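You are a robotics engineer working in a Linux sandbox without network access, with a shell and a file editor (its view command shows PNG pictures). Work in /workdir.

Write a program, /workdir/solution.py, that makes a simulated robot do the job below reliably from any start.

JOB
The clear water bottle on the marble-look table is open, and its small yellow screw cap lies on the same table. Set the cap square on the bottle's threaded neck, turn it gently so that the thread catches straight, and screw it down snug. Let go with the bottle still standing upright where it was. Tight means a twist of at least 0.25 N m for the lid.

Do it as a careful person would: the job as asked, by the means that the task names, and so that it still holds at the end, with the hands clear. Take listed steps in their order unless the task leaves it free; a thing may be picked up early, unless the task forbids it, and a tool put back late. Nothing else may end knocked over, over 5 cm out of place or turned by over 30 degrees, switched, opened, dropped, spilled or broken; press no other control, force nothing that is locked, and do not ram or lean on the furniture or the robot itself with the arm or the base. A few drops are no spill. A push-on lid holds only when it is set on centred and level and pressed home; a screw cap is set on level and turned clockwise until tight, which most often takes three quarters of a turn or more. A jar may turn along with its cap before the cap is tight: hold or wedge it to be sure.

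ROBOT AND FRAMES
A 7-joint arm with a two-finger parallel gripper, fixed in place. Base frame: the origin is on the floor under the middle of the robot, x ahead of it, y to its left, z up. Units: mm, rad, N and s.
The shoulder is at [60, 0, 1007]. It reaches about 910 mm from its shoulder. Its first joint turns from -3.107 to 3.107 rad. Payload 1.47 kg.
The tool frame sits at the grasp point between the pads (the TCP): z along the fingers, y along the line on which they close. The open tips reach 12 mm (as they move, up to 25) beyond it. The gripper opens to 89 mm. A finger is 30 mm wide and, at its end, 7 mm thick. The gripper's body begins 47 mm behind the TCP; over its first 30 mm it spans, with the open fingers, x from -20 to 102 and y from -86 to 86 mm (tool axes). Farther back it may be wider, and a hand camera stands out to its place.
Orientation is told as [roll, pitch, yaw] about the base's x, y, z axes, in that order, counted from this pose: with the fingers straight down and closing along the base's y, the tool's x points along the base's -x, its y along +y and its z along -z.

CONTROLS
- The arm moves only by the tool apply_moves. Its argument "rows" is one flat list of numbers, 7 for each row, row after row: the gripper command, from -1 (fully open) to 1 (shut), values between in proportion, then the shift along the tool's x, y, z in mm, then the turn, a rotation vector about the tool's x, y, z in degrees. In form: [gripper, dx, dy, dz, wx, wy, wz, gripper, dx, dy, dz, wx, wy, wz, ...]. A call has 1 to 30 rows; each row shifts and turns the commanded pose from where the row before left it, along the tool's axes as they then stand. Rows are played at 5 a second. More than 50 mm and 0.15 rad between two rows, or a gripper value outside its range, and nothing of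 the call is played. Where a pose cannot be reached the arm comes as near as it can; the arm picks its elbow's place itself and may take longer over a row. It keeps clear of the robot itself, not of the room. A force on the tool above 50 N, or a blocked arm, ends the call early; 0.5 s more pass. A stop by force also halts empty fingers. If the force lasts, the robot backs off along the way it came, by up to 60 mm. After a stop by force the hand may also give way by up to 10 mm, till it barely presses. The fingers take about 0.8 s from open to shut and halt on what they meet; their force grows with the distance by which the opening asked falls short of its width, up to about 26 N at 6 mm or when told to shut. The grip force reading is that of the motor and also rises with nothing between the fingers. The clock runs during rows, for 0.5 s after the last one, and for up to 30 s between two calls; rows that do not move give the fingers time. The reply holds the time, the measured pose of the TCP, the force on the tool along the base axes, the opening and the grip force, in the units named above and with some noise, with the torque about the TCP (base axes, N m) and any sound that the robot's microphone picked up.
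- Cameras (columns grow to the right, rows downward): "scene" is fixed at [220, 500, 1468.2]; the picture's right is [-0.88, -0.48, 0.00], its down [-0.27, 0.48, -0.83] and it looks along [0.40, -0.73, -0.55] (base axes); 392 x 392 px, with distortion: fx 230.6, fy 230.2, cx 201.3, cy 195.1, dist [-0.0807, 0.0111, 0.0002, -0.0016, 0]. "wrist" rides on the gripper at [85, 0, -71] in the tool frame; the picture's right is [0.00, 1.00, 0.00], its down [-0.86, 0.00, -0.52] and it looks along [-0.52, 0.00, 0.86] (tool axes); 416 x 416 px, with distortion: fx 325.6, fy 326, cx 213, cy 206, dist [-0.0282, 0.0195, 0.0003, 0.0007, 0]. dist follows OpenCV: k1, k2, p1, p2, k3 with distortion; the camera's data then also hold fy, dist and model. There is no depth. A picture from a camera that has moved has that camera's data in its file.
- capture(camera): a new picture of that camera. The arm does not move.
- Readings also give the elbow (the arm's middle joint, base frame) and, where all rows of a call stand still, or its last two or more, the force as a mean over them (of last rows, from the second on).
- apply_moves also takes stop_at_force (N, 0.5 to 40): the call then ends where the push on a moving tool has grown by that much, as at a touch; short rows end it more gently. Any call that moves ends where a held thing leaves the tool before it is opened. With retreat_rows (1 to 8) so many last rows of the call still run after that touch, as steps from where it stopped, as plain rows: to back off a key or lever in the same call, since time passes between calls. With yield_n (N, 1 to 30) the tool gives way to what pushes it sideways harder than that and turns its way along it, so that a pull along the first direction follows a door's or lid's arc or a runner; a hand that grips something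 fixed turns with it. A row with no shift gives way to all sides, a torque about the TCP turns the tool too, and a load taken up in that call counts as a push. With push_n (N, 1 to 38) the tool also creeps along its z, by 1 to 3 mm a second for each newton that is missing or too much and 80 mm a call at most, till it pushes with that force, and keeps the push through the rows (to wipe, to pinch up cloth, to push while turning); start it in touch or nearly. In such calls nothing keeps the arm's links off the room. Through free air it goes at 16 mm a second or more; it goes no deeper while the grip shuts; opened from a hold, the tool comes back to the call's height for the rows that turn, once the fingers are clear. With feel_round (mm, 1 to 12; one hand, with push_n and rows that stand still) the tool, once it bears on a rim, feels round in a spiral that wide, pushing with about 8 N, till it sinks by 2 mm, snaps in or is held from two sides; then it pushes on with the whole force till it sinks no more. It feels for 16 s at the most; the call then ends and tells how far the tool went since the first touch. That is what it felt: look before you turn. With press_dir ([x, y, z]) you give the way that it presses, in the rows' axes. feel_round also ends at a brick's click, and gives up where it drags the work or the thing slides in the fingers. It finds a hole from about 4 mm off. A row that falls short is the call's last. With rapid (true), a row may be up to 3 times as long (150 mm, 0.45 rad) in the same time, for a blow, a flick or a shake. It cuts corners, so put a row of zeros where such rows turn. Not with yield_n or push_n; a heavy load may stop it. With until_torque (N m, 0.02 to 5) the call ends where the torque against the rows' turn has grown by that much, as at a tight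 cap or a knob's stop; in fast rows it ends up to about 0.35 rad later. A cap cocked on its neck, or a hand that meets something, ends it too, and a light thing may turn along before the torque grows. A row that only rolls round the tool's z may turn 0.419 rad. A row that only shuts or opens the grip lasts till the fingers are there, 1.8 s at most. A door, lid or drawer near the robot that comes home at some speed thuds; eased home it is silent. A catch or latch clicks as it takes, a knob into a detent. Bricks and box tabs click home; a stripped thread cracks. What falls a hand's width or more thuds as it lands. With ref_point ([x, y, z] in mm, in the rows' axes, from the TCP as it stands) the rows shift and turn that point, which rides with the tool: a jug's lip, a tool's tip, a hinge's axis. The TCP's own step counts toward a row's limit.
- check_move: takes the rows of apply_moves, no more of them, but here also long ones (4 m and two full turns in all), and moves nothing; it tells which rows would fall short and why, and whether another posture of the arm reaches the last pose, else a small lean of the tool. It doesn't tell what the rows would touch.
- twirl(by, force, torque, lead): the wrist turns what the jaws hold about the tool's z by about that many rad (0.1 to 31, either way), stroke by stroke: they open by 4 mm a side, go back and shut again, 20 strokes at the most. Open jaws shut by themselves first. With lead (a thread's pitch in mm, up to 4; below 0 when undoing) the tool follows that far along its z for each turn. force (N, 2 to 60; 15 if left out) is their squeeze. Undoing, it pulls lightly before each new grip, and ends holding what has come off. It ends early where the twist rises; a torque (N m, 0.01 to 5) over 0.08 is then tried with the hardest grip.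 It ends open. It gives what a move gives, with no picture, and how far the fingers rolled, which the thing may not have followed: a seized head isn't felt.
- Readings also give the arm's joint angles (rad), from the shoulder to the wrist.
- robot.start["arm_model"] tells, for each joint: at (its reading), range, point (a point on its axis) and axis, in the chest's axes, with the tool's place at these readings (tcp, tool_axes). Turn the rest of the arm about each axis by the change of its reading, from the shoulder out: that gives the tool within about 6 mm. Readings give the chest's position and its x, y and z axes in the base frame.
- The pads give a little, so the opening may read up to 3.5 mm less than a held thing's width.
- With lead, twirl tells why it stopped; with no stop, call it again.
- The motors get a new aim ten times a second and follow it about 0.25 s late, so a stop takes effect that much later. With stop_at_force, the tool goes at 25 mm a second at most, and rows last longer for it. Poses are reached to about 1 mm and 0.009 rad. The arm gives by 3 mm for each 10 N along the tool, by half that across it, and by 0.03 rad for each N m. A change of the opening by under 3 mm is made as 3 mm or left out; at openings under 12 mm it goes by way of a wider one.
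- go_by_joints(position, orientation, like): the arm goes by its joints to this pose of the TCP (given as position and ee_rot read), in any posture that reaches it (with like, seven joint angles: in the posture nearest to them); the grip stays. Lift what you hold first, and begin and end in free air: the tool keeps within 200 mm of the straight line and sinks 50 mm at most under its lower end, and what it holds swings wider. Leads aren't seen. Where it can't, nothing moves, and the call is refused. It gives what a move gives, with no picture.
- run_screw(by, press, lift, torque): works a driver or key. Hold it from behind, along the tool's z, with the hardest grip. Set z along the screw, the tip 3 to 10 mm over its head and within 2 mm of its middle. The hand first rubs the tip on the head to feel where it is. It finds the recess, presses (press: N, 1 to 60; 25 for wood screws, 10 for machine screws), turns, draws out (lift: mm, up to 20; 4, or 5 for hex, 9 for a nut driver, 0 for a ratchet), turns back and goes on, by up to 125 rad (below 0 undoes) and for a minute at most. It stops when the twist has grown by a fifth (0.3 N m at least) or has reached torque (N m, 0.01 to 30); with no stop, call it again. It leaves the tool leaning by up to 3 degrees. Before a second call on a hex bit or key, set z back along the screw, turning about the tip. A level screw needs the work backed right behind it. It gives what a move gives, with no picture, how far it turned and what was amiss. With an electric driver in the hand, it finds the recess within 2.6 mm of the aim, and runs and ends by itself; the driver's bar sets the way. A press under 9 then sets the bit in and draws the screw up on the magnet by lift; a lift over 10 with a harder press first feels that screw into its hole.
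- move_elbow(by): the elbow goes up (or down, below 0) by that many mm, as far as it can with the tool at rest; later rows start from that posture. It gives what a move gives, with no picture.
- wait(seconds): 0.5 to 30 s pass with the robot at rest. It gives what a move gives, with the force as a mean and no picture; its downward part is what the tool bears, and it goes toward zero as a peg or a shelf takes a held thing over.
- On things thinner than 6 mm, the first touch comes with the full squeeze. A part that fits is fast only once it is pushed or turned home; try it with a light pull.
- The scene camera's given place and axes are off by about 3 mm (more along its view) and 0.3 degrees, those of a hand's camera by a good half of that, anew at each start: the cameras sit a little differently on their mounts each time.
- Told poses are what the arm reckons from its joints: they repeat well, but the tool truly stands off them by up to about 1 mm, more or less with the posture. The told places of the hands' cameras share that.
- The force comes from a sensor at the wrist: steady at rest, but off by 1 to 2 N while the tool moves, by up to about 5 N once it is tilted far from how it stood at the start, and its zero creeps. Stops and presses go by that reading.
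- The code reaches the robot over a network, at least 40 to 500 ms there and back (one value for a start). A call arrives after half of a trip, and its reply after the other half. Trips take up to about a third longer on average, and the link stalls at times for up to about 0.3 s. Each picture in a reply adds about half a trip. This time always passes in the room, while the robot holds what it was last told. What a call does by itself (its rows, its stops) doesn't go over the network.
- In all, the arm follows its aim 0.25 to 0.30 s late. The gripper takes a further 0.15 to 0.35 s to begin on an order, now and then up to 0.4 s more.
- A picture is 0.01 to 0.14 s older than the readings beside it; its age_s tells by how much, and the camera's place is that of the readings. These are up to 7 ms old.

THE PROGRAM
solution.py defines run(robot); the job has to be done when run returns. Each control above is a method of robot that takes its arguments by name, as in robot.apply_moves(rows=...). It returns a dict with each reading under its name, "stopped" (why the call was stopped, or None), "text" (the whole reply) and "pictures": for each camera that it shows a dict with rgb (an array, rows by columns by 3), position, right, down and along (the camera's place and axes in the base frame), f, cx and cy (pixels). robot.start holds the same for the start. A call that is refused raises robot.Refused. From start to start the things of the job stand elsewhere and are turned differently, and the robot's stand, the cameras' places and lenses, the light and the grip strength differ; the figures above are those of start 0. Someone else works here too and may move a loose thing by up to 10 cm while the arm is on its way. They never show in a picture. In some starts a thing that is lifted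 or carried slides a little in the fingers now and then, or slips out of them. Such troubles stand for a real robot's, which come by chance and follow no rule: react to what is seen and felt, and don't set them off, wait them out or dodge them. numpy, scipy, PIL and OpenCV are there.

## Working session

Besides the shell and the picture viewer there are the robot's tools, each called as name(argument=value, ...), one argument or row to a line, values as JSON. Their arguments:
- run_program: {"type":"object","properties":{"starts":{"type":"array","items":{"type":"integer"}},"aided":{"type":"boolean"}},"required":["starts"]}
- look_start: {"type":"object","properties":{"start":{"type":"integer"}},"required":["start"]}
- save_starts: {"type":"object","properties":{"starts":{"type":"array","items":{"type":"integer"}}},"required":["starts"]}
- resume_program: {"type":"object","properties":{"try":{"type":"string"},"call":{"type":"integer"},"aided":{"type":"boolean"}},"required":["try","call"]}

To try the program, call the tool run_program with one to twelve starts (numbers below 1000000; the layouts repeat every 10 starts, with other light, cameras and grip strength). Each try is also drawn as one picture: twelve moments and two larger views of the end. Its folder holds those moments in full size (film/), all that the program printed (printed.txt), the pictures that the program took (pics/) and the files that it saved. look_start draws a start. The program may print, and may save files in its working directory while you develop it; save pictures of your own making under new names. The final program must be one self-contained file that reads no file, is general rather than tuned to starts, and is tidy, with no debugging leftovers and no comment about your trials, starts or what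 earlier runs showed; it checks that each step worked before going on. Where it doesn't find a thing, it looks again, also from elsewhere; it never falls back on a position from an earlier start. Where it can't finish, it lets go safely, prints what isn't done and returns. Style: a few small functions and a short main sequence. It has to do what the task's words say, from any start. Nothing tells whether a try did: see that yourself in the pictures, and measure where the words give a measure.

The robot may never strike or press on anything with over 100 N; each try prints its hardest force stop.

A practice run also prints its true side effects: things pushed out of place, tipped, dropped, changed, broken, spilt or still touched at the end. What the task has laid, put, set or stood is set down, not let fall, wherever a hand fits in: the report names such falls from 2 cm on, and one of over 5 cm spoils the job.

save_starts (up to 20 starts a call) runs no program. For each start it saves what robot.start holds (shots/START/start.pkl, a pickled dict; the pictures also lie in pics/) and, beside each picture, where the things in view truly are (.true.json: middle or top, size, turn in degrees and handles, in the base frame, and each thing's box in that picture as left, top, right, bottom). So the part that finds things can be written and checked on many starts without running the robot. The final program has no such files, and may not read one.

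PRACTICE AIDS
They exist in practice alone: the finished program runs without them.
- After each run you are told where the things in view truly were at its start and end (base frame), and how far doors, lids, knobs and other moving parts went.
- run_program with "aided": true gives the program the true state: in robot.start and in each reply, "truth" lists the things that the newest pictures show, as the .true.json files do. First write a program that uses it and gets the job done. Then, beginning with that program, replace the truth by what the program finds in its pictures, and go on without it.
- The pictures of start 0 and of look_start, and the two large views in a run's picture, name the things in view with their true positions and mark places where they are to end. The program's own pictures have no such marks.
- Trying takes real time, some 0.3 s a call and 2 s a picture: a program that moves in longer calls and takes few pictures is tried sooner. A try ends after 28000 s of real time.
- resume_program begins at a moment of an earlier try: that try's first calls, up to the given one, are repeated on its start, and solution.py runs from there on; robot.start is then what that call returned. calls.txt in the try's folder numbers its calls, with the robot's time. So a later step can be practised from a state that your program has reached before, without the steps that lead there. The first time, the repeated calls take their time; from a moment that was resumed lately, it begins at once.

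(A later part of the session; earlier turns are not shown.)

```bash
cd /workdir; ls; ls dev; cat dev/core.py
```

```text
dev
pics
runs
shots
solution.py
start0
base.py
c1.py
core.py
core_v1.py
core_v2.py
core_v3.py
e1.py
e10.py
e11.py
e12.py
e13.py
e14.py
e2.py
e3.py
e4.py
e5.py
e6.py
e7.py
e8.py
e9.py
hand.py
inhand.py
lib.py
m_scene0.png
m_scene1.png
m_wrist0.png
m_wrist1.png
mk.sh
mont.py
p1.py
p2.py
p3.py
p4.py
p5.py
rel.py
s1.py
sheet.py
sheet_scene.png
sheet_wrist.png
stat.py
t1.py
tr.sh
trace.py
v1.py
v2.py
v3.py
v4.py
v5.py
v6.py
vis.py
x1.py
x2.py
x3.py
x4.py
z.png
"""Screws the yellow cap onto the open water bottle.

The hand camera finds the cap and the yellow ring on the bottle's neck. The cap is set on with the
hand upright, run down gently, and tightened while the hand holds the bottle down on the table.
A bottle beyond the upright hand's reach is brought nearer for that and put back afterwards.
Lengths are in mm, angles in rad, forces in N.
"""
from itertools import combinations

import cv2
import numpy as np
from scipy import ndimage
from scipy.spatial.transform import Rotation

CAP_RADIUS, CAP_HEIGHT = 15.8, 13.0
BOTTLE_RADIUS, BOTTLE_HEIGHT = 32.0, 213.0
RING_HEIGHT = 198.0                     # of the lower edge of the yellow ring on the neck
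CAP_EDGE, RING_EDGE = 14.5, 14.8        # radii at which the yellow of each is seen to end
CATCH_DEPTH, SEAT_DEPTH = 6.8, 9.7      # how far the cap sinks over the rim: to the thread, to its seat
TIGHT = 0.28                            # N m, a little over what is asked

SHOULDER = np.array([60.0, 0.0, 1007.0])
WRIST_IN, WRIST_BACK, WRIST_REACH = 76.0, 247.0, 635.0
CAP_REACH, BOTTLE_REACH = 690.0, 565.0  # how far out the upright hand can work on each
CAP_LEAN, BOTTLE_LEAN = 0.35, 0.75      # of the hand that fetches them from farther out
ELBOW_ROOM = 110.0                      # that the hand needs between cap and bottle
FINGER_WIDTH, WIDEST_GAP = 30.0, 89.0
OPEN_GAP, OPEN_TIP = 55.0, 22.0         # the fingers' gap, and how far they then reach past the TCP
PRESS_GAP, PRESS_TIP = 21.0, 25.5
GRIP_HEIGHT = 26.5                      # of the TCP over the held cap's lower edge
TRAVEL_HEIGHT = BOTTLE_HEIGHT + 70.0
MOST_TWIST = 2.7
HAND_OUTLINE = np.array([[110, 0], [102, 45], [50, 70], [0, 86], [-40, 70], [-62, 30], [-62, -30],
                         [-40, -70], [0, -86], [50, -70], [102, -45]], float)
SWEEPS = ((380, 1400, 0.87), (320, 1400, 0.45), (480, 1300, 0.95))  # how far out, how high, what lean
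UP = np.array([0.0, 0.0, 1.0])
DOWN = Rotation.from_euler("y", np.pi)
STILL = np.zeros(6)


class Trouble(Exception):
    """A step did not work."""


def require(condition, complaint):
    if not condition:
        raise Trouble(complaint)


# Geometry

def level(angle):
    return np.stack([np.cos(angle), np.sin(angle), np.zeros_like(angle)], -1)


def bearing(vector):
    return np.arctan2(vector[1], vector[0])


def apart(a, b):
    return np.linalg.norm((a - b)[..., :2], axis=-1)


def at_height(place, z):
    return np.array([place[0], place[1], z])


def grid(middle, reach, step):
    ticks = np.arange(-reach, reach + step / 2, step)
    x, y = np.meshgrid(ticks, ticks, indexing="ij")
    return middle + np.dstack([x, y, 0 * x])


def best(points, scores):
    index = np.unravel_index(np.argmax(scores), scores.shape)
    return points[index], scores[index]


def attitude(place, twist, lean):
    """The hand leaning away from the robot and twisted about its fingers (0: camera outwards)."""
    return Rotation.from_euler("ZYZ", [bearing(place - SHOULDER), -lean, twist + np.pi]) * DOWN


def least_lean(place):
    leans = np.linspace(0, 1.2, 241)
    out = apart(place, SHOULDER) - WRIST_IN * np.cos(leans) - WRIST_BACK * np.sin(leans)
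    up = place[2] - SHOULDER[2] + WRIST_BACK * np.cos(leans) - WRIST_IN * np.sin(leans)
    within = np.hypot(out, up) <= WRIST_REACH
    require(within.any(), "the place is out of reach")
    return leans[np.argmax(within)]


# The hand

class Hand:
    def __init__(self, robot):
        self.robot, self.state, self.grip = robot, robot.start, -1.0

    @property
    def place(self):
        return np.array(self.state["position"], float)

    @property
    def axes(self):
        return Rotation.from_euler("xyz", self.state["ee_rot"]) * DOWN

    @property
    def angles(self):
        """Twist and lean as they stand."""
        turn = (attitude(self.place, 0, 0).inv() * self.axes).as_matrix()
        return np.array([np.arctan2(-turn[1, 0], turn[1, 1]), np.arctan2(turn[0, 2], turn[2, 2])])

    @property
    def torque(self):
        return self.state["wrist_torque"][2]

    @property
    def holding(self):
        return self.grip == 1 and 20 < self.state["grip_width"] < 35 and self.state["gripper_force"] > 8

    def look(self):
        return View(self.robot.capture(camera="wrist")["pictures"]["wrist"])

    def play(self, steps, **options):
        rows = [float(value) for step in steps for value in (self.grip, *step)]
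        self.state = self.robot.apply_moves(rows=rows, **options)
        return not self.state["stopped"]

    def open(self, gap):
        self.grip = 1 - 2 * gap / WIDEST_GAP
        self.play([STILL] * 4)

    def grasp(self):
        self.open(38)
        self.open(0)
        if not self.holding:
            self.open(OPEN_GAP)
            raise Trouble("the fingers missed")

    def move(self, place, twist=None, lean=0.0, step=20.0, **options):
        """Go straight to a pose, leaning more where reach demands it; tell whether it was reached."""
        start, angles = self.place, self.angles
        change = np.array([angles[0] if twist is None else twist, max(lean, least_lean(place))]) - angles
        swing = np.abs(change).sum() + apart(place, start) / apart((place + start) / 2, SHOULDER)
        count = int(max(np.linalg.norm(place - start) / step, swing / 0.11)) + 1
        axes, steps = self.axes, []
        for done in range(1, count + 1):
            goal = start + (place - start) * done / count
            turned = attitude(goal, *(angles + change * done / count))
            steps.append([*axes.inv().apply((place - start) / count),
                          *(axes.inv() * turned).as_rotvec(degrees=True)])
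            axes = turned
            if len(steps) == 29 or done == count:
                if not self.play(steps + [STILL], **options) or np.linalg.norm(self.place - goal) > 4:
                    return False
                steps = []
        return True

    def go(self, place, twist=None, lean=0.0, **options):
        require(self.move(place, twist, lean, **options), "the hand was stopped on its way")

    def swing(self, place, lean):
        """Go by the joints, into the posture that leaves the wrist free to twist either way."""
        try:
            self.state = self.robot.go_by_joints(
                position=place.tolist(), like=[float(bearing(place - SHOULDER)), -0.6, 0, 1.7, 0, 1.2, 0],
                orientation=(attitude(place, 0, lean) * DOWN.inv()).as_euler("xyz").tolist())
        except self.robot.Refused:
            self.go(place, 0, lean)

    def rise(self, z, step=12.0):
        """Go straight up; after a push the first pass falls short by what the arm had given."""
        for advance in (self.move, self.go):
            if self.place[2] < z - 2:
                advance(at_height(self.place, z), lean=self.angles[1], step=step)

    def touch(self, depth):
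        """Sink slowly, by that much at most; tell whether something bears the hand."""
        return not self.move(self.place - depth * UP, lean=self.angles[1], step=1.2, stop_at_force=3)

    def bear(self, force):
        """Creep down till the hand rests on something with that force."""
        for _ in range(4):
            z = self.place[2]
            self.play([STILL] * 6, push_n=force)
            if z - self.place[2] < 0.7:
                return

    def press(self, force):
        """Push straight down, setting the hand upright and giving way to any sideways force."""
        shift = 0.35 * at_height(self.state["wrist_force"], 0)
        tilt = np.degrees(np.cross(self.axes.apply(UP), -UP))
        self.play([self.axes.inv().apply([shift, tilt]).ravel()] + [STILL] * 3, push_n=force)

    def turn(self, angle, rows, force, **options):
        """Turn clockwise about the fingers while pushing down."""
        self.press(force)
        return self.play([[0, 0, 0, 0, 0, np.degrees(angle) / rows]] * rows, push_n=force, **options)


# Seeing

class View:
    """A picture, as brightness and yellowness against the table's own colour."""

    def __init__(self, picture):
        self.eye = np.array(picture["position"], float)
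        self.axes = np.array([picture[key] for key in ("right", "down", "along")], float)
        self.focal = np.array([picture["f"], picture["fy"]])
        self.middle = np.array([picture["cx"], picture["cy"]])
        self.bend = picture["dist"][:2]
        rgb = cv2.GaussianBlur(picture["rgb"].astype(np.float32), (0, 0), 0.6)
        rgb /= np.median(rgb[rgb[..., 2] >= np.median(rgb[..., 2])], axis=0)
        self.light = rgb.mean(axis=2)
        self.yellow = (rgb[..., 1] - rgb[..., 2]) / (3 * self.light + 0.15)

    def stretch(self, flat):
        square = np.minimum((flat ** 2).sum(-1, keepdims=True), 2)
        return 1 + self.bend[0] * square + self.bend[1] * square ** 2

    def ray(self, pixel):
        flat = (pixel - self.middle) / self.focal
        ray = np.append(flat / self.stretch(flat), 1) @ self.axes
        return ray / np.linalg.norm(ray)

    def sample(self, image, points):
        seen = (points - self.eye) @ self.axes.T
        flat = seen[..., :2] / np.maximum(seen[..., 2:], 1)
        pixels = self.middle + self.focal * flat * self.stretch(flat)
        return cv2.remap(image, pixels.astype(np.float32), None, cv2.INTER_LINEAR)


def cap_sights(view):
    """For each lone yellow disc: its direction, and its distance if it is as big as the cap."""
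    labels, _ = ndimage.label(view.yellow > 0.17)
    rows, columns = np.indices(labels.shape)
    sights = []
    for label in np.flatnonzero(np.bincount(labels.ravel()) > 60)[1:]:
        blob = labels == label
        pixel = np.array([columns[blob].mean(), rows[blob].mean()])
        radius = np.sqrt(blob.sum() / np.pi)
        away = np.hypot(columns - pixel[0], rows - pixel[1]) / radius
        if away[blob].max() < 1.3 and np.median(view.yellow[blob]) > 0.21:
            if np.median(view.yellow[(away > 1.4) & (away < 1.9)]) < 0.07:
                ray = view.ray(pixel)
                sights.append((ray, CAP_RADIUS * view.focal[0] / radius / (ray @ view.axes[2]) ** 1.5))
    return sights


def find_table(views):
    """The table's height, from where two lines of sight to the loose cap cross."""
    for one, other in combinations(views, 2):
        for ray, distance in cap_sights(one):
            for other_ray, _ in cap_sights(other):
                lengths = np.linalg.lstsq(np.c_[ray, -other_ray], other.eye - one.eye, rcond=None)[0]
                middle = one.eye + lengths[0] * ray
                miss = np.linalg.norm(other.eye + lengths[1] * other_ray - middle)
                if miss < 6 and 0.8 * lengths[0] < distance < 1.35 * lengths[0]:
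                    return middle[2] - CAP_HEIGHT / 2
    return None


def find_cap(view, z):
    """The middle of the cap's lower edge, if it is seen at that height."""
    for ray, distance in cap_sights(view):
        length = (z + CAP_HEIGHT / 2 - view.eye[2]) / ray[2]
        if 0.8 * length < distance < 1.35 * length:
            return at_height(view.eye + length * ray, z)
    return None


def find_top(view, table):
    """The cap where it sits on the bottle."""
    return find_cap(view, table + BOTTLE_HEIGHT - SEAT_DEPTH)


def find_ring(view, guess, reach):
    """The middle of the thin yellow ring, searched for around a guess at its height."""
    points = grid(guess + 2 * UP, reach, 2.0)
    ways = level(np.linspace(0, 2 * np.pi, 16, endpoint=False))
    inner, band, outer = (np.array([view.sample(view.yellow, points + radius * way) for way in ways])
                          for radius in (8, 14.5, 21))
    ground = np.maximum(inner, outer)
    scores = np.clip(band - ground, -0.04, 0.08).mean(0) - 0.3 * np.median(ground, 0).clip(0)
    ring, score = best(points, scores)
    return ring - 2 * UP if score > 0.03 else None


def find_edge(view, guess, radius, reach, width):
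    """The exact middle of a level circle whose near side borders a yellow band of that width."""
    ways = level(bearing(view.eye - guess) + np.linspace(-1.1, 1.1, 31))
    for step in (0.5, 0.1):
        points = grid(guess, reach, step)
        deep, inner, outer = (np.array([view.sample(view.yellow, points + (radius + shift) * way) for way in ways])
                              for shift in (-width, -0.6, 0.6))
        guess, score = best(points, (np.minimum(deep, inner) - outer).mean(0))
        reach = 1.0
    require(score > 0.04, "the cap or the neck is not where it should be")
    return guess


def cap_edge(view, guess):
    return find_edge(view, guess, CAP_EDGE, 12, 5.0)


def ring_edge(view, guess):
    return find_edge(view, guess, RING_EDGE, 5, 0.6)


def confirmed(findings):
    """The latest place on which two views agree."""
    places = [place for place in reversed(findings) if place is not None]
    return next(((a + b) / 2 for a, b in combinations(places, 2) if apart(a, b) < 15), None)


class Scene:
    """Where the things were last seen, and how much bare table lies around each place."""

    def __init__(self):
        self.table = self.cap = self.bottle = self.home = self.clearance = None
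        self.table_felt = self.capped = False

    def survey(self, hand, cap_needed):
        """Sweep the table from one viewpoint after another, till the things are found."""
        views, findings = [], []
        self.table = self.table if self.table_felt else None
        for view in viewpoints(hand):
            views.append(view)
            self.table = find_table(views) if self.table is None else self.table
            if self.table is None or len(views) < 3:
                continue
            findings += map(self.search, views[len(findings):])
            top, cap, ring = map(confirmed, zip(*findings))
            self.capped = top is not None
            if self.capped or ring is not None and (cap is not None or not cap_needed):
                self.bottle = top if self.capped else ring
                self.cap = top if self.capped else self.cap if cap is None else cap
                self.map_room(views)
                return
        raise Trouble("the cap or the bottle was not found")

    def search(self, view):
        ahead = self.over(view.eye + 450 * view.axes[2], RING_HEIGHT)
        return find_top(view, self.table), find_cap(view, self.table), find_ring(view, ahead, 360)

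    def sight_neck(self, view):
        """The neck in a close view."""
        guess = self.over(self.bottle, RING_HEIGHT)
        neck = find_top(view, self.table) if self.capped else find_ring(view, guess, 40)
        require(neck is not None and apart(neck, guess) < 20, "the bottle is no longer where it was")
        return self.over(neck, RING_HEIGHT)

    def map_room(self, views):
        places, bare = grid(at_height(SHOULDER, self.table), 1000, 5.0), []
        for view in views:
            covered = ndimage.median_filter((view.yellow > 0.085) | (view.light < 0.4), 5)
            bare.append(view.sample(np.float32(~ndimage.binary_fill_holes(covered)), places) > 0.5)
        self.clearance = 5.0 * ndimage.distance_transform_edt(np.any(bare, axis=0))

    def over(self, thing, height):
        return at_height(thing, self.table + height)

    def room(self, points):
        cells = (points - SHOULDER + 1000)[..., :2] / 5.0
        return ndimage.map_coordinates(self.clearance, np.moveaxis(cells, -1, 0), order=1)

    def clearest_twist(self):
        """The twist that keeps the hand farthest from other things while it is down at the cap."""
        def room_at(twist):
            outline = self.cap + attitude(self.cap, twist, 0).apply(np.c_[HAND_OUTLINE, 0 * HAND_OUTLINE[:, 0]])
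            return min(self.room(outline).min(), apart(outline, self.bottle).min() - BOTTLE_RADIUS, 40)
        return max(np.linspace(-MOST_TWIST, MOST_TWIST, 55), key=lambda twist: room_at(twist) - abs(twist))

    def free_spot(self, thing, other, reach):
        """A near place within reach to which a thing can be moved over bare table."""
        spots = grid(thing, 400, 10.0).reshape(-1, 3)
        spots = spots[apart(spots, SHOULDER) < reach - 30]
        paths = thing + np.linspace(0, 1, 30)[:, None, None] * (spots - thing)
        beside = np.minimum(self.room(paths), apart(paths, other) - CAP_RADIUS) - BOTTLE_RADIUS
        margin = np.min([np.where(apart(paths, thing) > 60, beside, 100).min(0),
                         self.room(spots) - 50, apart(spots, other) - ELBOW_ROOM - 10], axis=0)
        require(margin.max() > 0, "there is no free place within reach")
        return best(spots, np.minimum(margin, 25) - 0.05 * apart(spots, thing))[0]


def viewpoints(hand):
    hand.rise(1300, step=25)
    if not hand.holding:
        hand.open(WIDEST_GAP)
    for out, z, lean in SWEEPS:
        for azimuth in np.arange(1.2, -1.3, -0.4):
            hand.swing(at_height(SHOULDER + out * level(azimuth), z), lean)
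            yield hand.look()


# Moving things

def set_down(hand, scene):
    if hand.holding:
        hand.touch(30)
    hand.open(70)
    hand.rise(scene.table + TRAVEL_HEIGHT)


def carry(hand, scene, shift):
    """Move what was just grasped, barely clear of the table; stop at once if its weight goes."""
    lean, lifted = hand.angles[1], hand.place + 12 * UP
    try:
        hand.go(lifted, 0, lean, step=2)
        require(hand.holding and hand.move(lifted + at_height(shift, 0), 0, lean, step=8, stop_at_force=2.5),
                "what was carried slipped or met something")
    finally:
        set_down(hand, scene)


def move_bottle(hand, scene, spot):
    def hold(neck, lift):
        return scene.over(neck, RING_HEIGHT + lift) - attitude(neck, 0, BOTTLE_LEAN).apply(OPEN_TIP * UP)

    hand.go(hold(scene.bottle, 120), 0, BOTTLE_LEAN)
    hand.open(70)
    hand.go(hold(scene.bottle, 60), 0, BOTTLE_LEAN, stop_at_force=6)
    neck = scene.sight_neck(hand.look())
    hand.go(hold(neck, 0), 0, BOTTLE_LEAN, step=3, stop_at_force=5)
    hand.grasp()
    scene.home = neck if scene.home is None else scene.home
    carry(hand, scene, hold(spot, 0) - hold(neck, 0))
    scene.bottle = spot


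def take_cap(hand, scene, lean=0.0):
    """Feel for the table beside the cap and take the cap by its middle."""
    tip = OPEN_TIP * np.cos(lean) + FINGER_WIDTH / 2 * np.sin(lean)
    hand.go(scene.over(scene.cap, TRAVEL_HEIGHT), 0 if lean else scene.clearest_twist(), lean)
    hand.open(OPEN_GAP)
    hand.go(scene.over(scene.cap, 120), lean=lean, stop_at_force=6)
    for height in (60, tip + 14):
        cap = find_cap(hand.look(), scene.table)
        require(cap is not None and apart(cap, scene.cap) < 20, "the cap is no longer where it was")
        hand.go(scene.over(cap, height), lean=lean, step=5, stop_at_force=5)
    require(hand.touch(33), "the table was not felt")
    scene.table, scene.table_felt = hand.place[2] - tip, True
    height = tip + GRIP_HEIGHT - OPEN_TIP
    hand.go(scene.over(hand.place, height), lean=lean, step=3)
    scene.cap = cap_edge(hand.look(), scene.over(cap, 0))
    hand.go(scene.over(scene.cap, height), lean=lean, step=3)
    hand.grasp()


def put_cap_down(hand, scene):
    scene.cap = scene.free_spot(scene.cap, scene.bottle, CAP_REACH)
    hand.rise(scene.table + TRAVEL_HEIGHT)
    hand.go(scene.over(scene.cap, TRAVEL_HEIGHT), scene.clearest_twist())
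    hand.go(scene.over(scene.cap, GRIP_HEIGHT + 15), stop_at_force=5)
    set_down(hand, scene)


def bring_within_reach(hand, scene):
    """Move the bottle or the cap if the upright hand cannot work on it where it is."""
    cap_loose = not scene.capped and not hand.holding
    crowded = cap_loose and apart(scene.cap, scene.bottle) < ELBOW_ROOM
    if crowded or apart(scene.bottle, SHOULDER) > BOTTLE_REACH:
        if hand.holding:
            put_cap_down(hand, scene)
        move_bottle(hand, scene, scene.free_spot(scene.bottle, scene.cap, BOTTLE_REACH))
    if cap_loose and apart(scene.cap, SHOULDER) > CAP_REACH:
        spot = scene.free_spot(scene.cap, scene.bottle, CAP_REACH)
        take_cap(hand, scene, CAP_LEAN)
        carry(hand, scene, spot - scene.cap)
        scene.cap = spot


# Capping

def measure_neck(hand, scene):
    """See the neck from opposite sides; tell how far off the camera shows it from the second."""
    hand.rise(scene.table + TRAVEL_HEIGHT)
    sights = []
    for twist in (MOST_TWIST - np.pi, MOST_TWIST):
        require(scene.capped or hand.holding, "the cap slipped out")
        hand.go(scene.over(scene.bottle, TRAVEL_HEIGHT), twist)
        view = hand.look()
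        sights.append(ring_edge(view, scene.sight_neck(view)))
        scene.bottle = np.mean(sights, axis=0)
    return sights[1] - scene.bottle


def set_cap_on(hand, scene, camera_error):
    """Rest the cap on the rim, a little to one side; line it up by sight till it sinks past the rim."""
    aside = scene.bottle + hand.axes.apply([-5, 0, 0])
    hand.go(scene.over(aside, BOTTLE_HEIGHT + GRIP_HEIGHT + 10), step=5, stop_at_force=5)
    hand.bear(4)
    for attempt in range(6):
        require(hand.holding, "the cap slipped out")
        rested, view = hand.place, hand.look()
        cap = cap_edge(view, scene.over(rested, BOTTLE_HEIGHT))
        ring = ring_edge(view, scene.over(scene.bottle + camera_error, RING_HEIGHT))
        scene.bottle = ring - camera_error
        search = 0.8 * (attempt > 1) * level(2.4 * attempt)
        hand.rise(rested[2] + CATCH_DEPTH + 2, step=3)
        hand.go(at_height(rested + ring - cap + search, hand.place[2]))
        hand.bear(4)
        if hand.holding and abs(rested[2] - hand.place[2] - CATCH_DEPTH) < 2:
            return
    put_cap_down(hand, scene)
    raise Trouble("the cap does not go over the neck")


def feel_top(hand, scene, twist):
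    """Let go and rest the fingertips on the cap; tell how far it has sunk over the rim."""
    on_rim = BOTTLE_HEIGHT + CAP_HEIGHT + PRESS_TIP
    hand.open(44)
    hand.rise(scene.table + on_rim + 5, step=5)
    hand.go(scene.over(scene.bottle, on_rim + 5), twist)
    hand.open(PRESS_GAP)
    hand.bear(5)
    sunk = scene.table + on_rim - hand.place[2]
    require(sunk < SEAT_DEPTH + 2, "the cap is not on the neck")
    return sunk


def regrip(hand, scene, sunk):
    hand.rise(hand.place[2] + 6, step=3)
    hand.open(44)
    hand.go(at_height(scene.bottle, hand.place[2]), MOST_TWIST)
    hand.go(scene.over(scene.bottle, BOTTLE_HEIGHT - sunk + GRIP_HEIGHT), step=3, stop_at_force=5)
    hand.grasp()


def run_down(hand, scene):
    """Start the thread under a light push and turn the cap, never by force, down to its seat."""
    sunk = feel_top(hand, scene, MOST_TWIST)
    for _ in range(4):
        if sunk > SEAT_DEPTH - 1.2:
            return
        regrip(hand, scene, sunk)
        require(sunk > CATCH_DEPTH - 2.5, "the cap is not square on the neck")
        if hand.turn(0.8, 6, 6, until_torque=0.07):
            hand.turn(3.7, 24, 14, until_torque=0.07)
        hand.press(1)
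        scene.bottle = hand.place
        sunk = feel_top(hand, scene, 0.4)
    raise Trouble("the cap does not run down to its seat")


def tighten(hand):
    """Bear on the cap with the fingertips, so that the table holds the bottle, and twist."""
    idle, twist = hand.torque, 0
    hand.press(20)
    for _ in range(6):
        if twist < TIGHT:
            hand.press(38)
            hand.press(38)
            hand.turn(0.25, 8, 38)
            twist = hand.torque - idle
    for force in (15, 5, 1):
        hand.press(force)
    require(twist >= TIGHT, "the cap is not tight")


# The job

def cap_bottle(hand, scene):
    scene.survey(hand, cap_needed=not hand.holding)
    bring_within_reach(hand, scene)
    if not scene.capped and not hand.holding:
        take_cap(hand, scene)
    camera_error = measure_neck(hand, scene)
    if not scene.capped:
        set_cap_on(hand, scene, camera_error)
    run_down(hand, scene)
    tighten(hand)


def leave_in_place(hand, scene):
    """Empty the hand, put the bottle back if it was moved, and see that it stands there."""
    if hand.holding:
        put_cap_down(hand, scene)
    scene.survey(hand, cap_needed=False)
    if scene.home is not None and apart(scene.bottle, scene.home) > 15:
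        move_bottle(hand, scene, scene.home)
        scene.survey(hand, cap_needed=False)
        require(apart(scene.bottle, scene.home) < 15, "the bottle is not back in its place")


def persist(step, hand, scene, tries):
    for _ in range(tries):
        try:
            step(hand, scene)
            return True
        except (Trouble, hand.robot.Refused) as trouble:
            print("Trouble:", trouble)
    return False


def run(robot):
    hand, scene = Hand(robot), Scene()
    tight = persist(cap_bottle, hand, scene, 7)
    in_place = persist(leave_in_place, hand, scene, 4)
    if not (tight and scene.capped):
        print("Not done: the cap is not seen to be screwed down tight.")
    if not in_place:
        print("Not done: the bottle is not seen to stand where it was.")
```

```bash
cd /workdir/dev; cat trace.py; cat mk.sh; cat tr.sh; cat p5.py; cat x3.py; cat lib.py
```

```text
# ---- development tracer ----
import pickle as _pickle, traceback as _tb
_out = []
_log = []
def _say(*a):
    _out.append(' '.join(str(x) for x in a))
def _fmt(v):
    if isinstance(v, np.ndarray): return str(np.round(v, 2).tolist())
    if isinstance(v, (float, np.floating)): return str(round(float(v), 3))
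    if isinstance(v, (tuple, list)): return '(' + ', '.join(_fmt(x) for x in v) + ')'
    if isinstance(v, (int, str, bool, type(None))): return str(v)
    return '.'
class _Proxy:
    def __init__(s, robot):
        s._r = robot; s.start = robot.start; s.Refused = robot.Refused; s.n = 0; s.last = robot.start; s.truth = None
        _log.append(('start', robot.start, robot.start))
    def __getattr__(s, name):
        def call(**kw):
            s.n += 1
            try:
                r = getattr(s._r, name)(**kw)
            except s.Refused as e:
                _say(s.n, name, 'REFUSED', e); raise
            if 'position' in r: s.last = r
            _log.append((name, r, s.last))
            opts = {k: v for k, v in kw.items() if k not in ('rows', 'ref_point', 'position', 'orientation', 'like', 'camera')}
            if 'position' in r:
                known = ('chest', 'elbow', 'joint', 'time', 'position', 'ee_rot', 'wrist_', 'grip', 'mean')
                extra = ' '.join(l for l in r['text'].split('\n') if not l.startswith(known))
                _say(' ', s.n, name[:5], len(kw.get('rows', [])) // 7, opts or '', 't', r['time'], r['position'], r['ee_rot'], 'j7', r['joint angles'][6], 'F', r['wrist_force'], 'T', r['wrist_torque'], 'w', r['grip_width'], r['gripper_force'], extra)
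            else:
                _say(' ', s.n, name)
            t = [(t['name'][:5], t['centre'], t['yaw'], t['tilt']) for t in r.get('truth') or [] if t['name'] in ('lid', 'water bottle')]
            if t and t != s.truth: _say('        truth', t); s.truth = t
            return r
        return call
def _wrap(name):
    f = globals()[name]
    def g(*a, **k):
        if name not in _quiet: _say('>', name, _fmt(a))
        try: r = f(*a, **k)
        except Exception as e:
            _say('!', name, repr(e)); raise
        _say('<', name, _fmt(a) if name in _quiet else '', '=', _fmt(r)); return r
    globals()[name] = g
_quiet = ('find_table', 'find_cap', 'find_ring', 'find_edge')
for _n in _quiet + ('feel_top', 'set_down', 'carry', 'move_bottle', 'take_cap', 'measure_neck', 'set_cap_on', 'regrip', 'run_down', 'tighten', 'flip_cap', 'put_cap_down', 'cap_bottle', 'leave_in_place'):
    if _n in globals(): _wrap(_n)
_run = run
def run(robot):
    try:
        _run(_Proxy(robot))
    except Exception as e:
        _say(_tb.format_exc()); print('CRASH', repr(e))
    open('trace.txt', 'w').write('\n'.join(_out) + '\n')
    _pickle.dump(_log, open('log.pkl', 'wb'))
#!/bin/sh
cd /workdir/dev; cat core.py $1 trace.py > /workdir/solution.py
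#!/bin/sh
grep -v "capture$" /workdir/runs/$1/trace.txt | grep -v "^< best" | sed 's/, /,/g; s/apply //' | cut -c1-${2:-210}
from lib import *
import core_v3 as old
from core_v3 import *
import os
class V(View):
    def ray(self, pixels):
        flat = (pixels - self.middle) / self.focal
        rays = self.axes[2] + flat / self.stretch(flat) @ self.axes[:2]
        return rays / np.linalg.norm(rays, axis=-1, keepdims=True)
def patches(view):
    labels, _ = ndimage.label(ndimage.binary_fill_holes(ndimage.binary_closing(view.yellow > 0.17)))
    for label in np.flatnonzero(np.bincount(labels.ravel()) > 50)[1:]:
        rays = view.ray(np.argwhere(labels == label)[:, ::-1])
        ray = rays.mean(0)
        spreads, ways = np.linalg.eigh(np.cov(rays.T))
        short, long = 2 * np.sqrt(spreads[1:])
        area = ((rays @ view.axes[2]) ** 3).sum() / view.focal.prod()
        around = level(np.linspace(0, 2 * np.pi, 32))[None, :, :2] @ ways[:, 1:].T
        ground = np.median(view.sample(view.yellow, view.eye + 100 * (ray + 1.6 * long * around)))
        yield ray, 16.5/long, short/long, area/(np.pi*short*long), np.median(view.yellow[labels==label]), ground, ways[:,2]
if __name__=='__main__':
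  from collections import defaultdict
  S=defaultdict(list); F=[]; M=[]
  for d in sorted(glob.glob('../runs/02[89]*')+glob.glob('../runs/03[35]*')):
    if not os.path.exists(d+'/log.pkl'): continue
    l=log(d)
    lids=[next((t for t in r.get('truth') or [] if t['name']=='lid'),None) for _,r,_ in l]
    bots=[next((t for t in r.get('truth') or [] if t['name']=='water bottle'),None) for _,r,_ in l]
    for n,(tag,r,s) in enumerate(l):
        if tag!='capture' or (20<s['grip_width']<35): continue
        prev=next((t for t in lids[n::-1] if t),None); nxt=next((t for t in lids[n:] if t),None)
        cands=[t for t in (nxt,prev) if t]
        b=next((t for t in bots[n::-1] if t),None)
        if prev and b and 1085<prev['centre'][2]<1095: cands.append(dict(centre=b['centre'][:2]+[1090],tilt=0))
        v=V(r['pictures']['wrist']); hit=False
        for ray,dist,rnd,sol,y,g,way in patches(v):
            ok=False
            for lid in cands:
                c=np.array(lid['centre']); L=(c[2]-v.eye[2])/ray[2]; at=v.eye+L*ray
                if np.linalg.norm(at-c)<12 and dist/L<2:
                    kind=('top' if c[2]>1000 else 'table', int(round(lid['tilt']/90)*90), 'near' if L<170 else 'mid' if L<260 else 'far')
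                    S[kind].append((dist/L,rnd,sol,y,g,np.linalg.norm(at-c))); ok=hit=True
                    if not(0.85<dist/L<1.3 and sol>0.92 and y>0.2 and g<0.07): M.append((d[8:],n,kind,np.round([dist/L,rnd,sol,y,g],2).tolist()))
                    if kind[1]==90 and kind[2]!='near': print(d[8:],n,'axis',round(np.degrees(bearing(np.cross(way,UP)))%180),'round',round(rnd,2),lid['yaw'])
                    break
            if not ok:
                for z in (886.5,1090):
                    L=(z-v.eye[2])/ray[2]
                    if 0.85<dist/L<1.3 and sol>0.9 and y>0.2 and g<0.07 and rnd>0.35: F.append((d[8:],n,z,np.round([dist/L,rnd,sol,y,g],2).tolist(),(v.eye+L*ray).round().tolist()))
  np.set_printoptions(precision=2,suppress=True,linewidth=200)
  for k in sorted(S):
    a=np.array(S[k]); print(k,len(a),'min',a.min(0),'p5',np.percentile(a,5,axis=0),'max',a.max(0))
  print('missed',len(M))
  for f in M[:40]: print(f)
  print('false',len(F))
  for f in F[:60]: print(f)

def run(robot):
    hand, scene = Hand(robot), Scene()
    hand.grip = 1.0
    scene.table, scene.table_felt = 880.3, True
    scene.bottle = np.array([511.9, 283.73, 1078.3])
    set_cap_on(hand, scene, np.array([0.5, -0.5, 0]))
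    run_down(hand, scene)
    tighten(hand)
    hand.rise(1200); hand.open(80); hand.look()
import pickle,numpy as np,cv2,glob
from PIL import Image
def log(run): return pickle.load(open(run+'/log.pkl','rb'))
def pics(run): return [r['pictures']['wrist'] for t,r,s in log(run) if r.get('pictures') and 'wrist' in r['pictures']]
def sheet(ims,cols,name='dev/z.png'):
    ims=list(ims)
    while len(ims)%cols: ims.append(np.zeros_like(ims[0]))
    Image.fromarray(np.vstack([np.hstack(ims[k:k+cols]) for k in range(0,len(ims),cols)])).save(name)
def lab(im,t):
    im=np.ascontiguousarray(im).copy(); cv2.putText(im,str(t),(5,20),0,0.6,(255,0,0),2); return im
```

```bash
cd /workdir/dev; cat p2.py; cat p3.py; cat p4.py; ls -la /tmp/capdata.pkl; ls ../runs | tail -30; cat x4.py
```

```text
from lib import *
from core import *
import os
# collect all wrist pictures with the loose cap on the table + truth
data=[]
for d in sorted(glob.glob('../runs/0[1-9]*')):
    if not os.path.exists(d+'/log.pkl'): continue
    try: l=log(d)
    except Exception as e: continue
    if len(l[0])!=3: continue
    lid=None
    for n,(tag,r,s) in enumerate(l):
        for t in r.get('truth') or []:
            if t['name']=='lid': lid=t
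        if tag=='capture' and 'wrist' in r['pictures'] and lid is not None:
            data.append((d[8:],n,r['pictures']['wrist'],dict(lid),s['position'],s['grip_width'], any(t['name']=='lid' for t in r.get('truth') or [])))
print(len(data))
pickle.dump(data,open('/tmp/capdata.pkl','wb'))
from collections import Counter
print(Counter((int(round(x[3]['tilt']/45)*45), x[3]['centre'][2]<900, int(round(x[4][2]/20)*20)) for x in data if x[3]['centre'][2]<900 and x[4][2]<1050))
print(data[0][3])
sel=[x for x in data if x[3]['centre'][2]<900 and x[3]['tilt']>45 and 990<x[4][2]<1010]
ims=[]
for x in sel:
    v=View(x[2]); c=np.array(x[3]['centre']); q=(c-v.eye)@v.axes.T; u=(v.middle+v.focal*q[:2]/q[2]).astype(int)
    im=np.pad(x[2]['rgb'],((60,60),(60,60),(0,0)))[u[1]+10:u[1]+110,u[0]+10:u[0]+110]
    ims.append(lab(cv2.resize(im,None,fx=3,fy=3,interpolation=cv2.INTER_CUBIC),x[0][-2:]+' %d %d'%(x[1],x[3]['yaw'])))
sheet(ims,6,'z.png')
from lib import *
from core import *
data=pickle.load(open('/tmp/capdata.pkl','rb'))
def blobs(view):
    labels, _ = ndimage.label(ndimage.binary_fill_holes(view.yellow > 0.17))
    rows, columns = np.indices(labels.shape)
    for label in np.flatnonzero(np.bincount(labels.ravel()) > 40)[1:]:
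        blob = labels == label
        pixel = np.array([columns[blob].mean(), rows[blob].mean()])
        away = np.hypot(columns - pixel[0], rows - pixel[1])
        radius = away[blob].max()
        fill = blob.sum()/(np.pi*radius**2)
        ray = view.ray(pixel)
        dist = 17 * view.focal[0] / radius / (ray @ view.axes[2]) ** 1.5
        yield ray,dist,fill,np.median(view.yellow[blob]),np.median(view.yellow[(away > 1.3*radius) & (away < 1.8*radius)])
from collections import defaultdict
S=defaultdict(list); F=[]
for run,n,p,lid,pos,w,seen in data:
    v=View(p); c=np.array(lid['centre'])
    for ray,dist,fill,y,g in blobs(v):
        L=(c[2]-v.eye[2])/ray[2]; at=v.eye+L*ray
        if np.linalg.norm(at-c)<10 and seen:
            if 20<w<35: continue
            kind=('top' if c[2]>1000 else 'table', int(round(lid['tilt']/90)*90), 'near' if L<160 else 'mid' if L<260 else 'far')
            S[kind].append((dist/L,fill,y,g,np.linalg.norm(at-c)))
        else:
            for z in (886.5,1090):
                L=(z-v.eye[2])/ray[2]
                if 0.75<dist/L<1.35 and fill>0.3 and y>0.2 and g<0.08: F.append((run,n,z,round(dist/L,2),round(fill,2),round(y,2),round(g,2),(v.eye+L*ray).round().tolist()))
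np.set_printoptions(precision=2,suppress=True,linewidth=200)
for k in sorted(S):
    a=np.array(S[k]); print(k,len(a),'min',a.min(0),'p5',np.percentile(a,5,axis=0),'max',a.max(0))
print(len(F))
for f in F[:70]: print(f)
from lib import *
from core import *
data=pickle.load(open('/tmp/capdata.pkl','rb'))
sel=[x for x in data if x[3]['centre'][2]<900 and x[3]['tilt']>45]
ims=[]
for x in sel:
    v=View(x[2]); c=np.array(x[3]['centre']); q=(c-v.eye)@v.axes.T; u=(v.middle+v.focal*q[:2]/q[2]).astype(int)
    if not (0<u[0]<416 and 0<u[1]<416) or q[2]<150: continue
    if len(ims)>0 and x[0][-2:]=='45' and x[1]>82: continue
    if x[0][-2:]=='31' and x[1]>95: continue
    h=int(v.focal[0]*30/q[2])
    crop=lambda a: cv2.resize(np.pad(a,((80,80),(80,80),(0,0)))[u[1]+80-h:u[1]+80+h,u[0]+80-h:u[0]+80+h],(130,130),interpolation=cv2.INTER_NEAREST)
    y=v.yellow; m=np.dstack([(y>0.12)*120+(y>0.17)*135,(y>0.145)*120+(y>0.21)*135,0*y]).astype(np.uint8)
    ims.append(np.vstack([lab(crop(x[2]['rgb']),x[0][-2:]+' %d'%x[1]),crop(m)]))
print(len(ims))
sheet(ims,13,'z.png')
-rw-r--r-- 1 agent agent 422130270 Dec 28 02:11 /tmp/capdata.pkl
029_start31
030_start25
031_start31
032_start9
033_start25
033_start29
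033_start31
033_start32
033_start33
033_start34
033_start35
033_start36
033_start37
033_start38
033_start39
033_start4
034_start31
035_start40
035_start41
035_start42
035_start43
035_start44
035_start45
035_start46
035_start47
035_start48
035_start49
035_start50
035_start51
036_start43

def run(robot):
    hand = Hand(robot)
    hand.grip = 1 - 2 * PRESS_GAP / WIDEST_GAP
    hand.rise(hand.place[2] + 6, step=3)
    hand.open(0)
    hand.open(0)
    hand.look()
    hand.bear(5)
    hand.press(20)
    hand.press(38)
    for k in range(8):
        hand.press(38)
        hand.turn(0.25, 8, 38)
    for force in (15, 5, 1):
        hand.press(force)
    hand.rise(hand.place[2] + 10, step=3)
```

```bash
cd /workdir; dev/tr.sh 035_start47 170 | sed -n 60,140p
```

```text
< find_cap (.,880.07) = [602.04,179.39,880.07]
< find_ring (.,[543.6,206.39,1078.07],360) = [535.6,466.39,1078.07]
> move_bottle (.,.,[446.06,366.58,1078.07])
  28 20  t 63.9 [525.9,456.6,1214.6] [0.0,0.749,-2.372] j7 0.033 F [-1.2,-0.8,-2.1] T [0.23,-0.29,-0.03] w 88.8 0.1 
        truth [('water',[536.0,466.0,986.0],-83.0,0),('lid',[601.0,177.0,886.0],-45.0,0)]
  29 4  t 66.0 [525.2,455.8,1214.8] [-0.001,0.749,-2.372] j7 0.031 F [-1.0,-0.7,-2.3] T [0.23,-0.27,-0.01] w 69.5 0.0 
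  30 5 {'stop_at_force': 6} t 69.6 [525.6,456.0,1154.8] [0.0,0.75,-2.363] j7 0.016 F [-0.9,-0.6,-2.0] T [0.2,-0.25,-0.01] w 69.5 0.2 
< find_ring (.,[536.06,466.58,1078.07],40) = [536.06,466.58,1078.07]
  32 22 {'stop_at_force': 5} t 75.5 [525.3,455.5,1093.5] [0.0,0.75,-2.363] j7 0.03 F [-0.9,-0.6,-2.2] T [0.22,-0.27,-0.01] w 69.5 0.1 
  33 4  t 77.5 [525.4,455.4,1093.3] [0.0,0.751,-2.366] j7 0.04 F [-0.9,-0.8,-2.3] T [0.24,-0.27,0.0] w 37.5 0.1 
  34 4  t 79.8 [525.3,455.5,1093.3] [0.0,0.751,-2.366] j7 0.04 F [-1.1,-0.6,-2.2] T [0.22,-0.28,0.01] w 26.5 27.5 
        truth [('water',[536.0,466.0,987.0],-83.0,0),('lid',[601.0,177.0,886.0],-45.0,0)]
> carry (.,.,[-90.16,-99.83,0.0])
  35 8  t 82.3 [525.6,455.4,1106.0] [-0.002,0.749,-2.367] j7 0.035 F [-1.1,-1.0,-6.6] T [0.24,-0.26,0.01] w 26.5 27.9 
        truth [('water',[536.0,466.0,999.0],-83.0,0),('lid',[601.0,177.0,886.0],-45.0,0)]
  36 18 {'stop_at_force': 2.5} t 85.6 [491.8,418.7,1106.3] [0.0,0.75,-2.376] j7 -0.019 F [-1.5,-0.5,-2.3] T [0.27,-0.3,-0.01] w 27.5 0.3 stopped in row 8: the force on th
        truth [('water',[501.0,429.0,987.0],-85.0,0),('lid',[601.0,177.0,886.0],-45.0,0)]
> set_down (.,.)
  37 4  t 87.9 [491.5,418.5,1105.9] [0.0,0.75,-2.374] j7 -0.021 F [-1.2,-0.9,-2.2] T [0.26,-0.3,-0.01] w 70.0 0.1 
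        truth [('water',[501.0,429.0,986.0],-85.0,0),('lid',[601.0,177.0,886.0],-45.0,0)]
  38 6  t 90.0 [490.9,418.2,1163.8] [0.0,0.752,-2.375] j7 -0.023 F [-1.3,-0.9,-2.5] T [0.26,-0.33,-0.03] w 70.0 0.0 
< set_down  = None
! carry Trouble('what was carried slipped or met something')
! move_bottle Trouble('what was carried slipped or met something')
! cap_bottle Trouble('what was carried slipped or met something')
> cap_bottle (.,.)
  39 7  t 92.3 [491.3,417.0,1299.7] [0.0,0.751,-2.374] j7 -0.002 F [-1.2,-1.1,-2.4] T [0.29,-0.31,0.0] w 70.0 0.1 
        truth [('water',[501.0,429.0,986.0],-85.0,0)]
  40 4  t 94.6 [491.3,416.9,1299.5] [0.0,0.751,-2.374] j7 -0.002 F [-1.2,-1.0,-2.5] T [0.29,-0.32,-0.01] w 88.8 0.0 
  41 go_by 0  t 97.2 [198.0,355.0,1400.0] [0.0,0.871,-1.941] j7 -0.019 F [-0.8,-0.1,-2.8] T [0.3,-0.19,-0.08] w 88.8 0.1 
< find_table ((.)) = None
  43 go_by 0  t 100.0 [323.8,272.8,1400.1] [0.002,0.869,-2.341] j7 -0.01 F [-1.3,-1.0,-3.0] T [0.34,-0.37,-0.04] w 88.8 0.0 
< find_table ((.,.)) = None
  45 go_by 0  t 102.1 [409.4,148.1,1399.8] [-0.007,0.869,-2.747] j7 -0.005 F [-1.6,-1.6,-2.4] T [0.26,-0.4,0.1] w 88.8 0.1 
< find_table ((.,.,.)) = 879.422
< find_cap (.,1082.722) = None
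< find_cap (.,879.422) = None
< find_ring (.,[250.44,492.02,1077.42],360) = [502.44,432.02,1077.42]
< find_cap (.,1082.722) = None
< find_cap (.,879.422) = [602.95,179.65,879.42]
< find_ring (.,[425.14,377.76,1077.42],360) = [501.14,429.76,1077.42]
< find_cap (.,1082.722) = None
< find_cap (.,879.422) = [602.54,179.38,879.42]
< find_ring (.,[542.41,206.9,1077.42],360) = [500.41,428.9,1077.42]
> move_bottle (.,.,[440.77,369.33,1077.42])
  47 18  t 109.5 [491.3,417.5,1212.7] [0.011,0.748,-2.363] j7 -0.023 F [-0.9,-0.8,-2.5] T [0.25,-0.28,0.0] w 88.8 0.1 
        truth [('water',[501.0,429.0,986.0],-85.0,0),('lid',[601.0,177.0,886.0],-45.0,0)]
  48 4  t 111.7 [491.3,417.6,1212.7] [0.011,0.748,-2.363] j7 -0.023 F [-0.9,-0.9,-2.5] T [0.26,-0.28,0.01] w 70.0 0.1 
  49 4 {'stop_at_force': 6} t 115.2 [489.0,419.8,1153.7] [0.0,0.747,-2.37] j7 -0.024 F [-0.8,-0.8,-2.4] T [0.26,-0.27,0.0] w 70.0 0.0 
< find_ring (.,[500.77,429.33,1077.42],40) = [500.77,429.33,1077.42]
  51 22 {'stop_at_force': 5} t 121.0 [491.8,418.5,1093.6] [-0.007,0.752,-2.373] j7 -0.037 F [-1.1,-0.9,-2.5] T [0.27,-0.31,-0.01] w 70.0 0.0 
  52 4  t 123.1 [491.8,418.5,1093.8] [-0.007,0.752,-2.373] j7 -0.037 F [-1.0,-0.9,-2.5] T [0.27,-0.3,0.0] w 38.0 0.0 
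  53 4  t 125.2 [491.7,418.6,1093.8] [-0.005,0.753,-2.374] j7 -0.037 F [-1.3,-0.7,-2.5] T [0.25,-0.32,0.0] w 26.5 28.3 
        truth [('water',[502.0,428.0,987.0],-85.0,0),('lid',[601.0,177.0,886.0],-45.0,0)]
> carry (.,.,[-60.02,-59.98,0.0])
  54 8  t 127.7 [491.4,419.1,1106.3] [-0.007,0.75,-2.376] j7 -0.035 F [-1.0,-0.8,-6.7] T [0.22,-0.27,-0.01] w 26.5 27.9 
        truth [('water',[501.0,429.0,999.0],-85.0,0),('lid',[601.0,177.0,886.0],-45.0,0)]
  55 12 {'stop_at_force': 2.5} t 132.2 [432.1,358.3,1104.7] [0.005,0.757,-2.366] j7 -0.124 F [-1.1,-1.0,-6.5] T [0.23,-0.25,-0.01] w 26.0 27.5 
        truth [('water',[443.0,369.0,997.0],-87.0,1),('lid',[601.0,177.0,886.0],-45.0,0)]
> set_down (.,.)
  56 27 {'stop_at_force': 3} t 135.7 [432.5,358.2,1094.3] [0.005,0.757,-2.365] j7 -0.129 F [-1.1,-0.7,-5.1] T [0.23,-0.3,-0.02] w 26.0 28.3 stopped in row 13: the force o
        truth [('water',[443.0,369.0,987.0],-87.0,0),('lid',[601.0,177.0,886.0],-45.0,0)]
  57 4  t 138.2 [431.8,357.8,1094.5] [0.007,0.759,-2.365] j7 -0.129 F [-1.0,-0.9,-2.2] T [0.24,-0.27,0.0] w 70.0 0.1 
        truth [('water',[443.0,369.0,986.0],-87.0,0),('lid',[601.0,177.0,886.0],-45.0,0)]
  58 7  t 140.5 [432.2,357.3,1162.5] [0.007,0.759,-2.365] j7 -0.113 F [-1.1,-1.0,-2.7] T [0.3,-0.32,-0.01] w 70.0 0.0 
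< set_down  = None
< carry  = None
< move_bottle  = None
> take_cap (.,.)
  59 18  t 145.0 [602.9,179.3,1161.8] [-0.009,0.011,2.859] j7 0.614 F [-0.5,-0.5,0.2] T [0.06,-0.07,0.0] w 70.0 0.1 
  60 4  t 147.1 [602.9,179.2,1162.1] [-0.009,0.011,2.859] j7 0.613 F [-0.5,-0.4,0.2] T [0.04,-0.07,0.0] w 55.2 0.1 
  61 10 {'stop_at_force': 6} t 154.7 [603.0,179.4,999.1] [-0.001,0.005,2.859] j7 0.616 F [-0.3,-0.6,0.2] T [0.07,-0.05,0.0] w 55.2 0.0 
< find_cap (.,879.422) = [600.36,178.14,879.42]
  63 13 {'stop_at_force': 5} t 158.7 [599.4,177.9,939.0] [0.002,-0.005,2.859] j7 0.614 F [-0.4,-0.5,0.1] T [0.06,-0.06,0.0] w 55.2 0.0 
< find_cap (.,879.422) = [600.63,177.71,879.42]
  65 6 {'stop_at_force': 5} t 161.5 [600.8,177.4,915.5] [0.0,0.005,2.859] j7 0.618 F [-0.1,-0.1,0.0] T [0.01,-0.02,0.0] w 55.2 0.0 
  66 29 {'stop_at_force': 3} t 165.1 [601.5,177.7,902.3] [-0.003,-0.002,2.859] j7 0.613 F [-0.5,-0.5,1.0] T [0.02,-0.02,-0.01] w 55.2 0.0 stopped in row 14: the force on 
  67 3  t 166.6 [601.1,177.9,906.3] [-0.005,-0.002,2.859] j7 0.611 F [-0.3,-0.3,0.3] T [0.04,-0.04,-0.01] w 55.2 0.0 
< find_edge (.,[600.63,177.71,880.3],14.5,12,5.0) = [601.63,176.91,880.3]
  69 2  t 168.5 [601.7,177.1,907.4] [-0.002,0.005,2.859] j7 0.616 F [-0.1,-0.3,0.2] T [0.04,-0.01,-0.01] w 55.2 0.0 
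  70 4  t 170.5 [601.7,177.2,907.4] [0.007,0.002,2.859] j7 0.62 F [0.0,-0.3,0.2] T [0.03,-0.01,-0.01] w 38.0 0.1 
```

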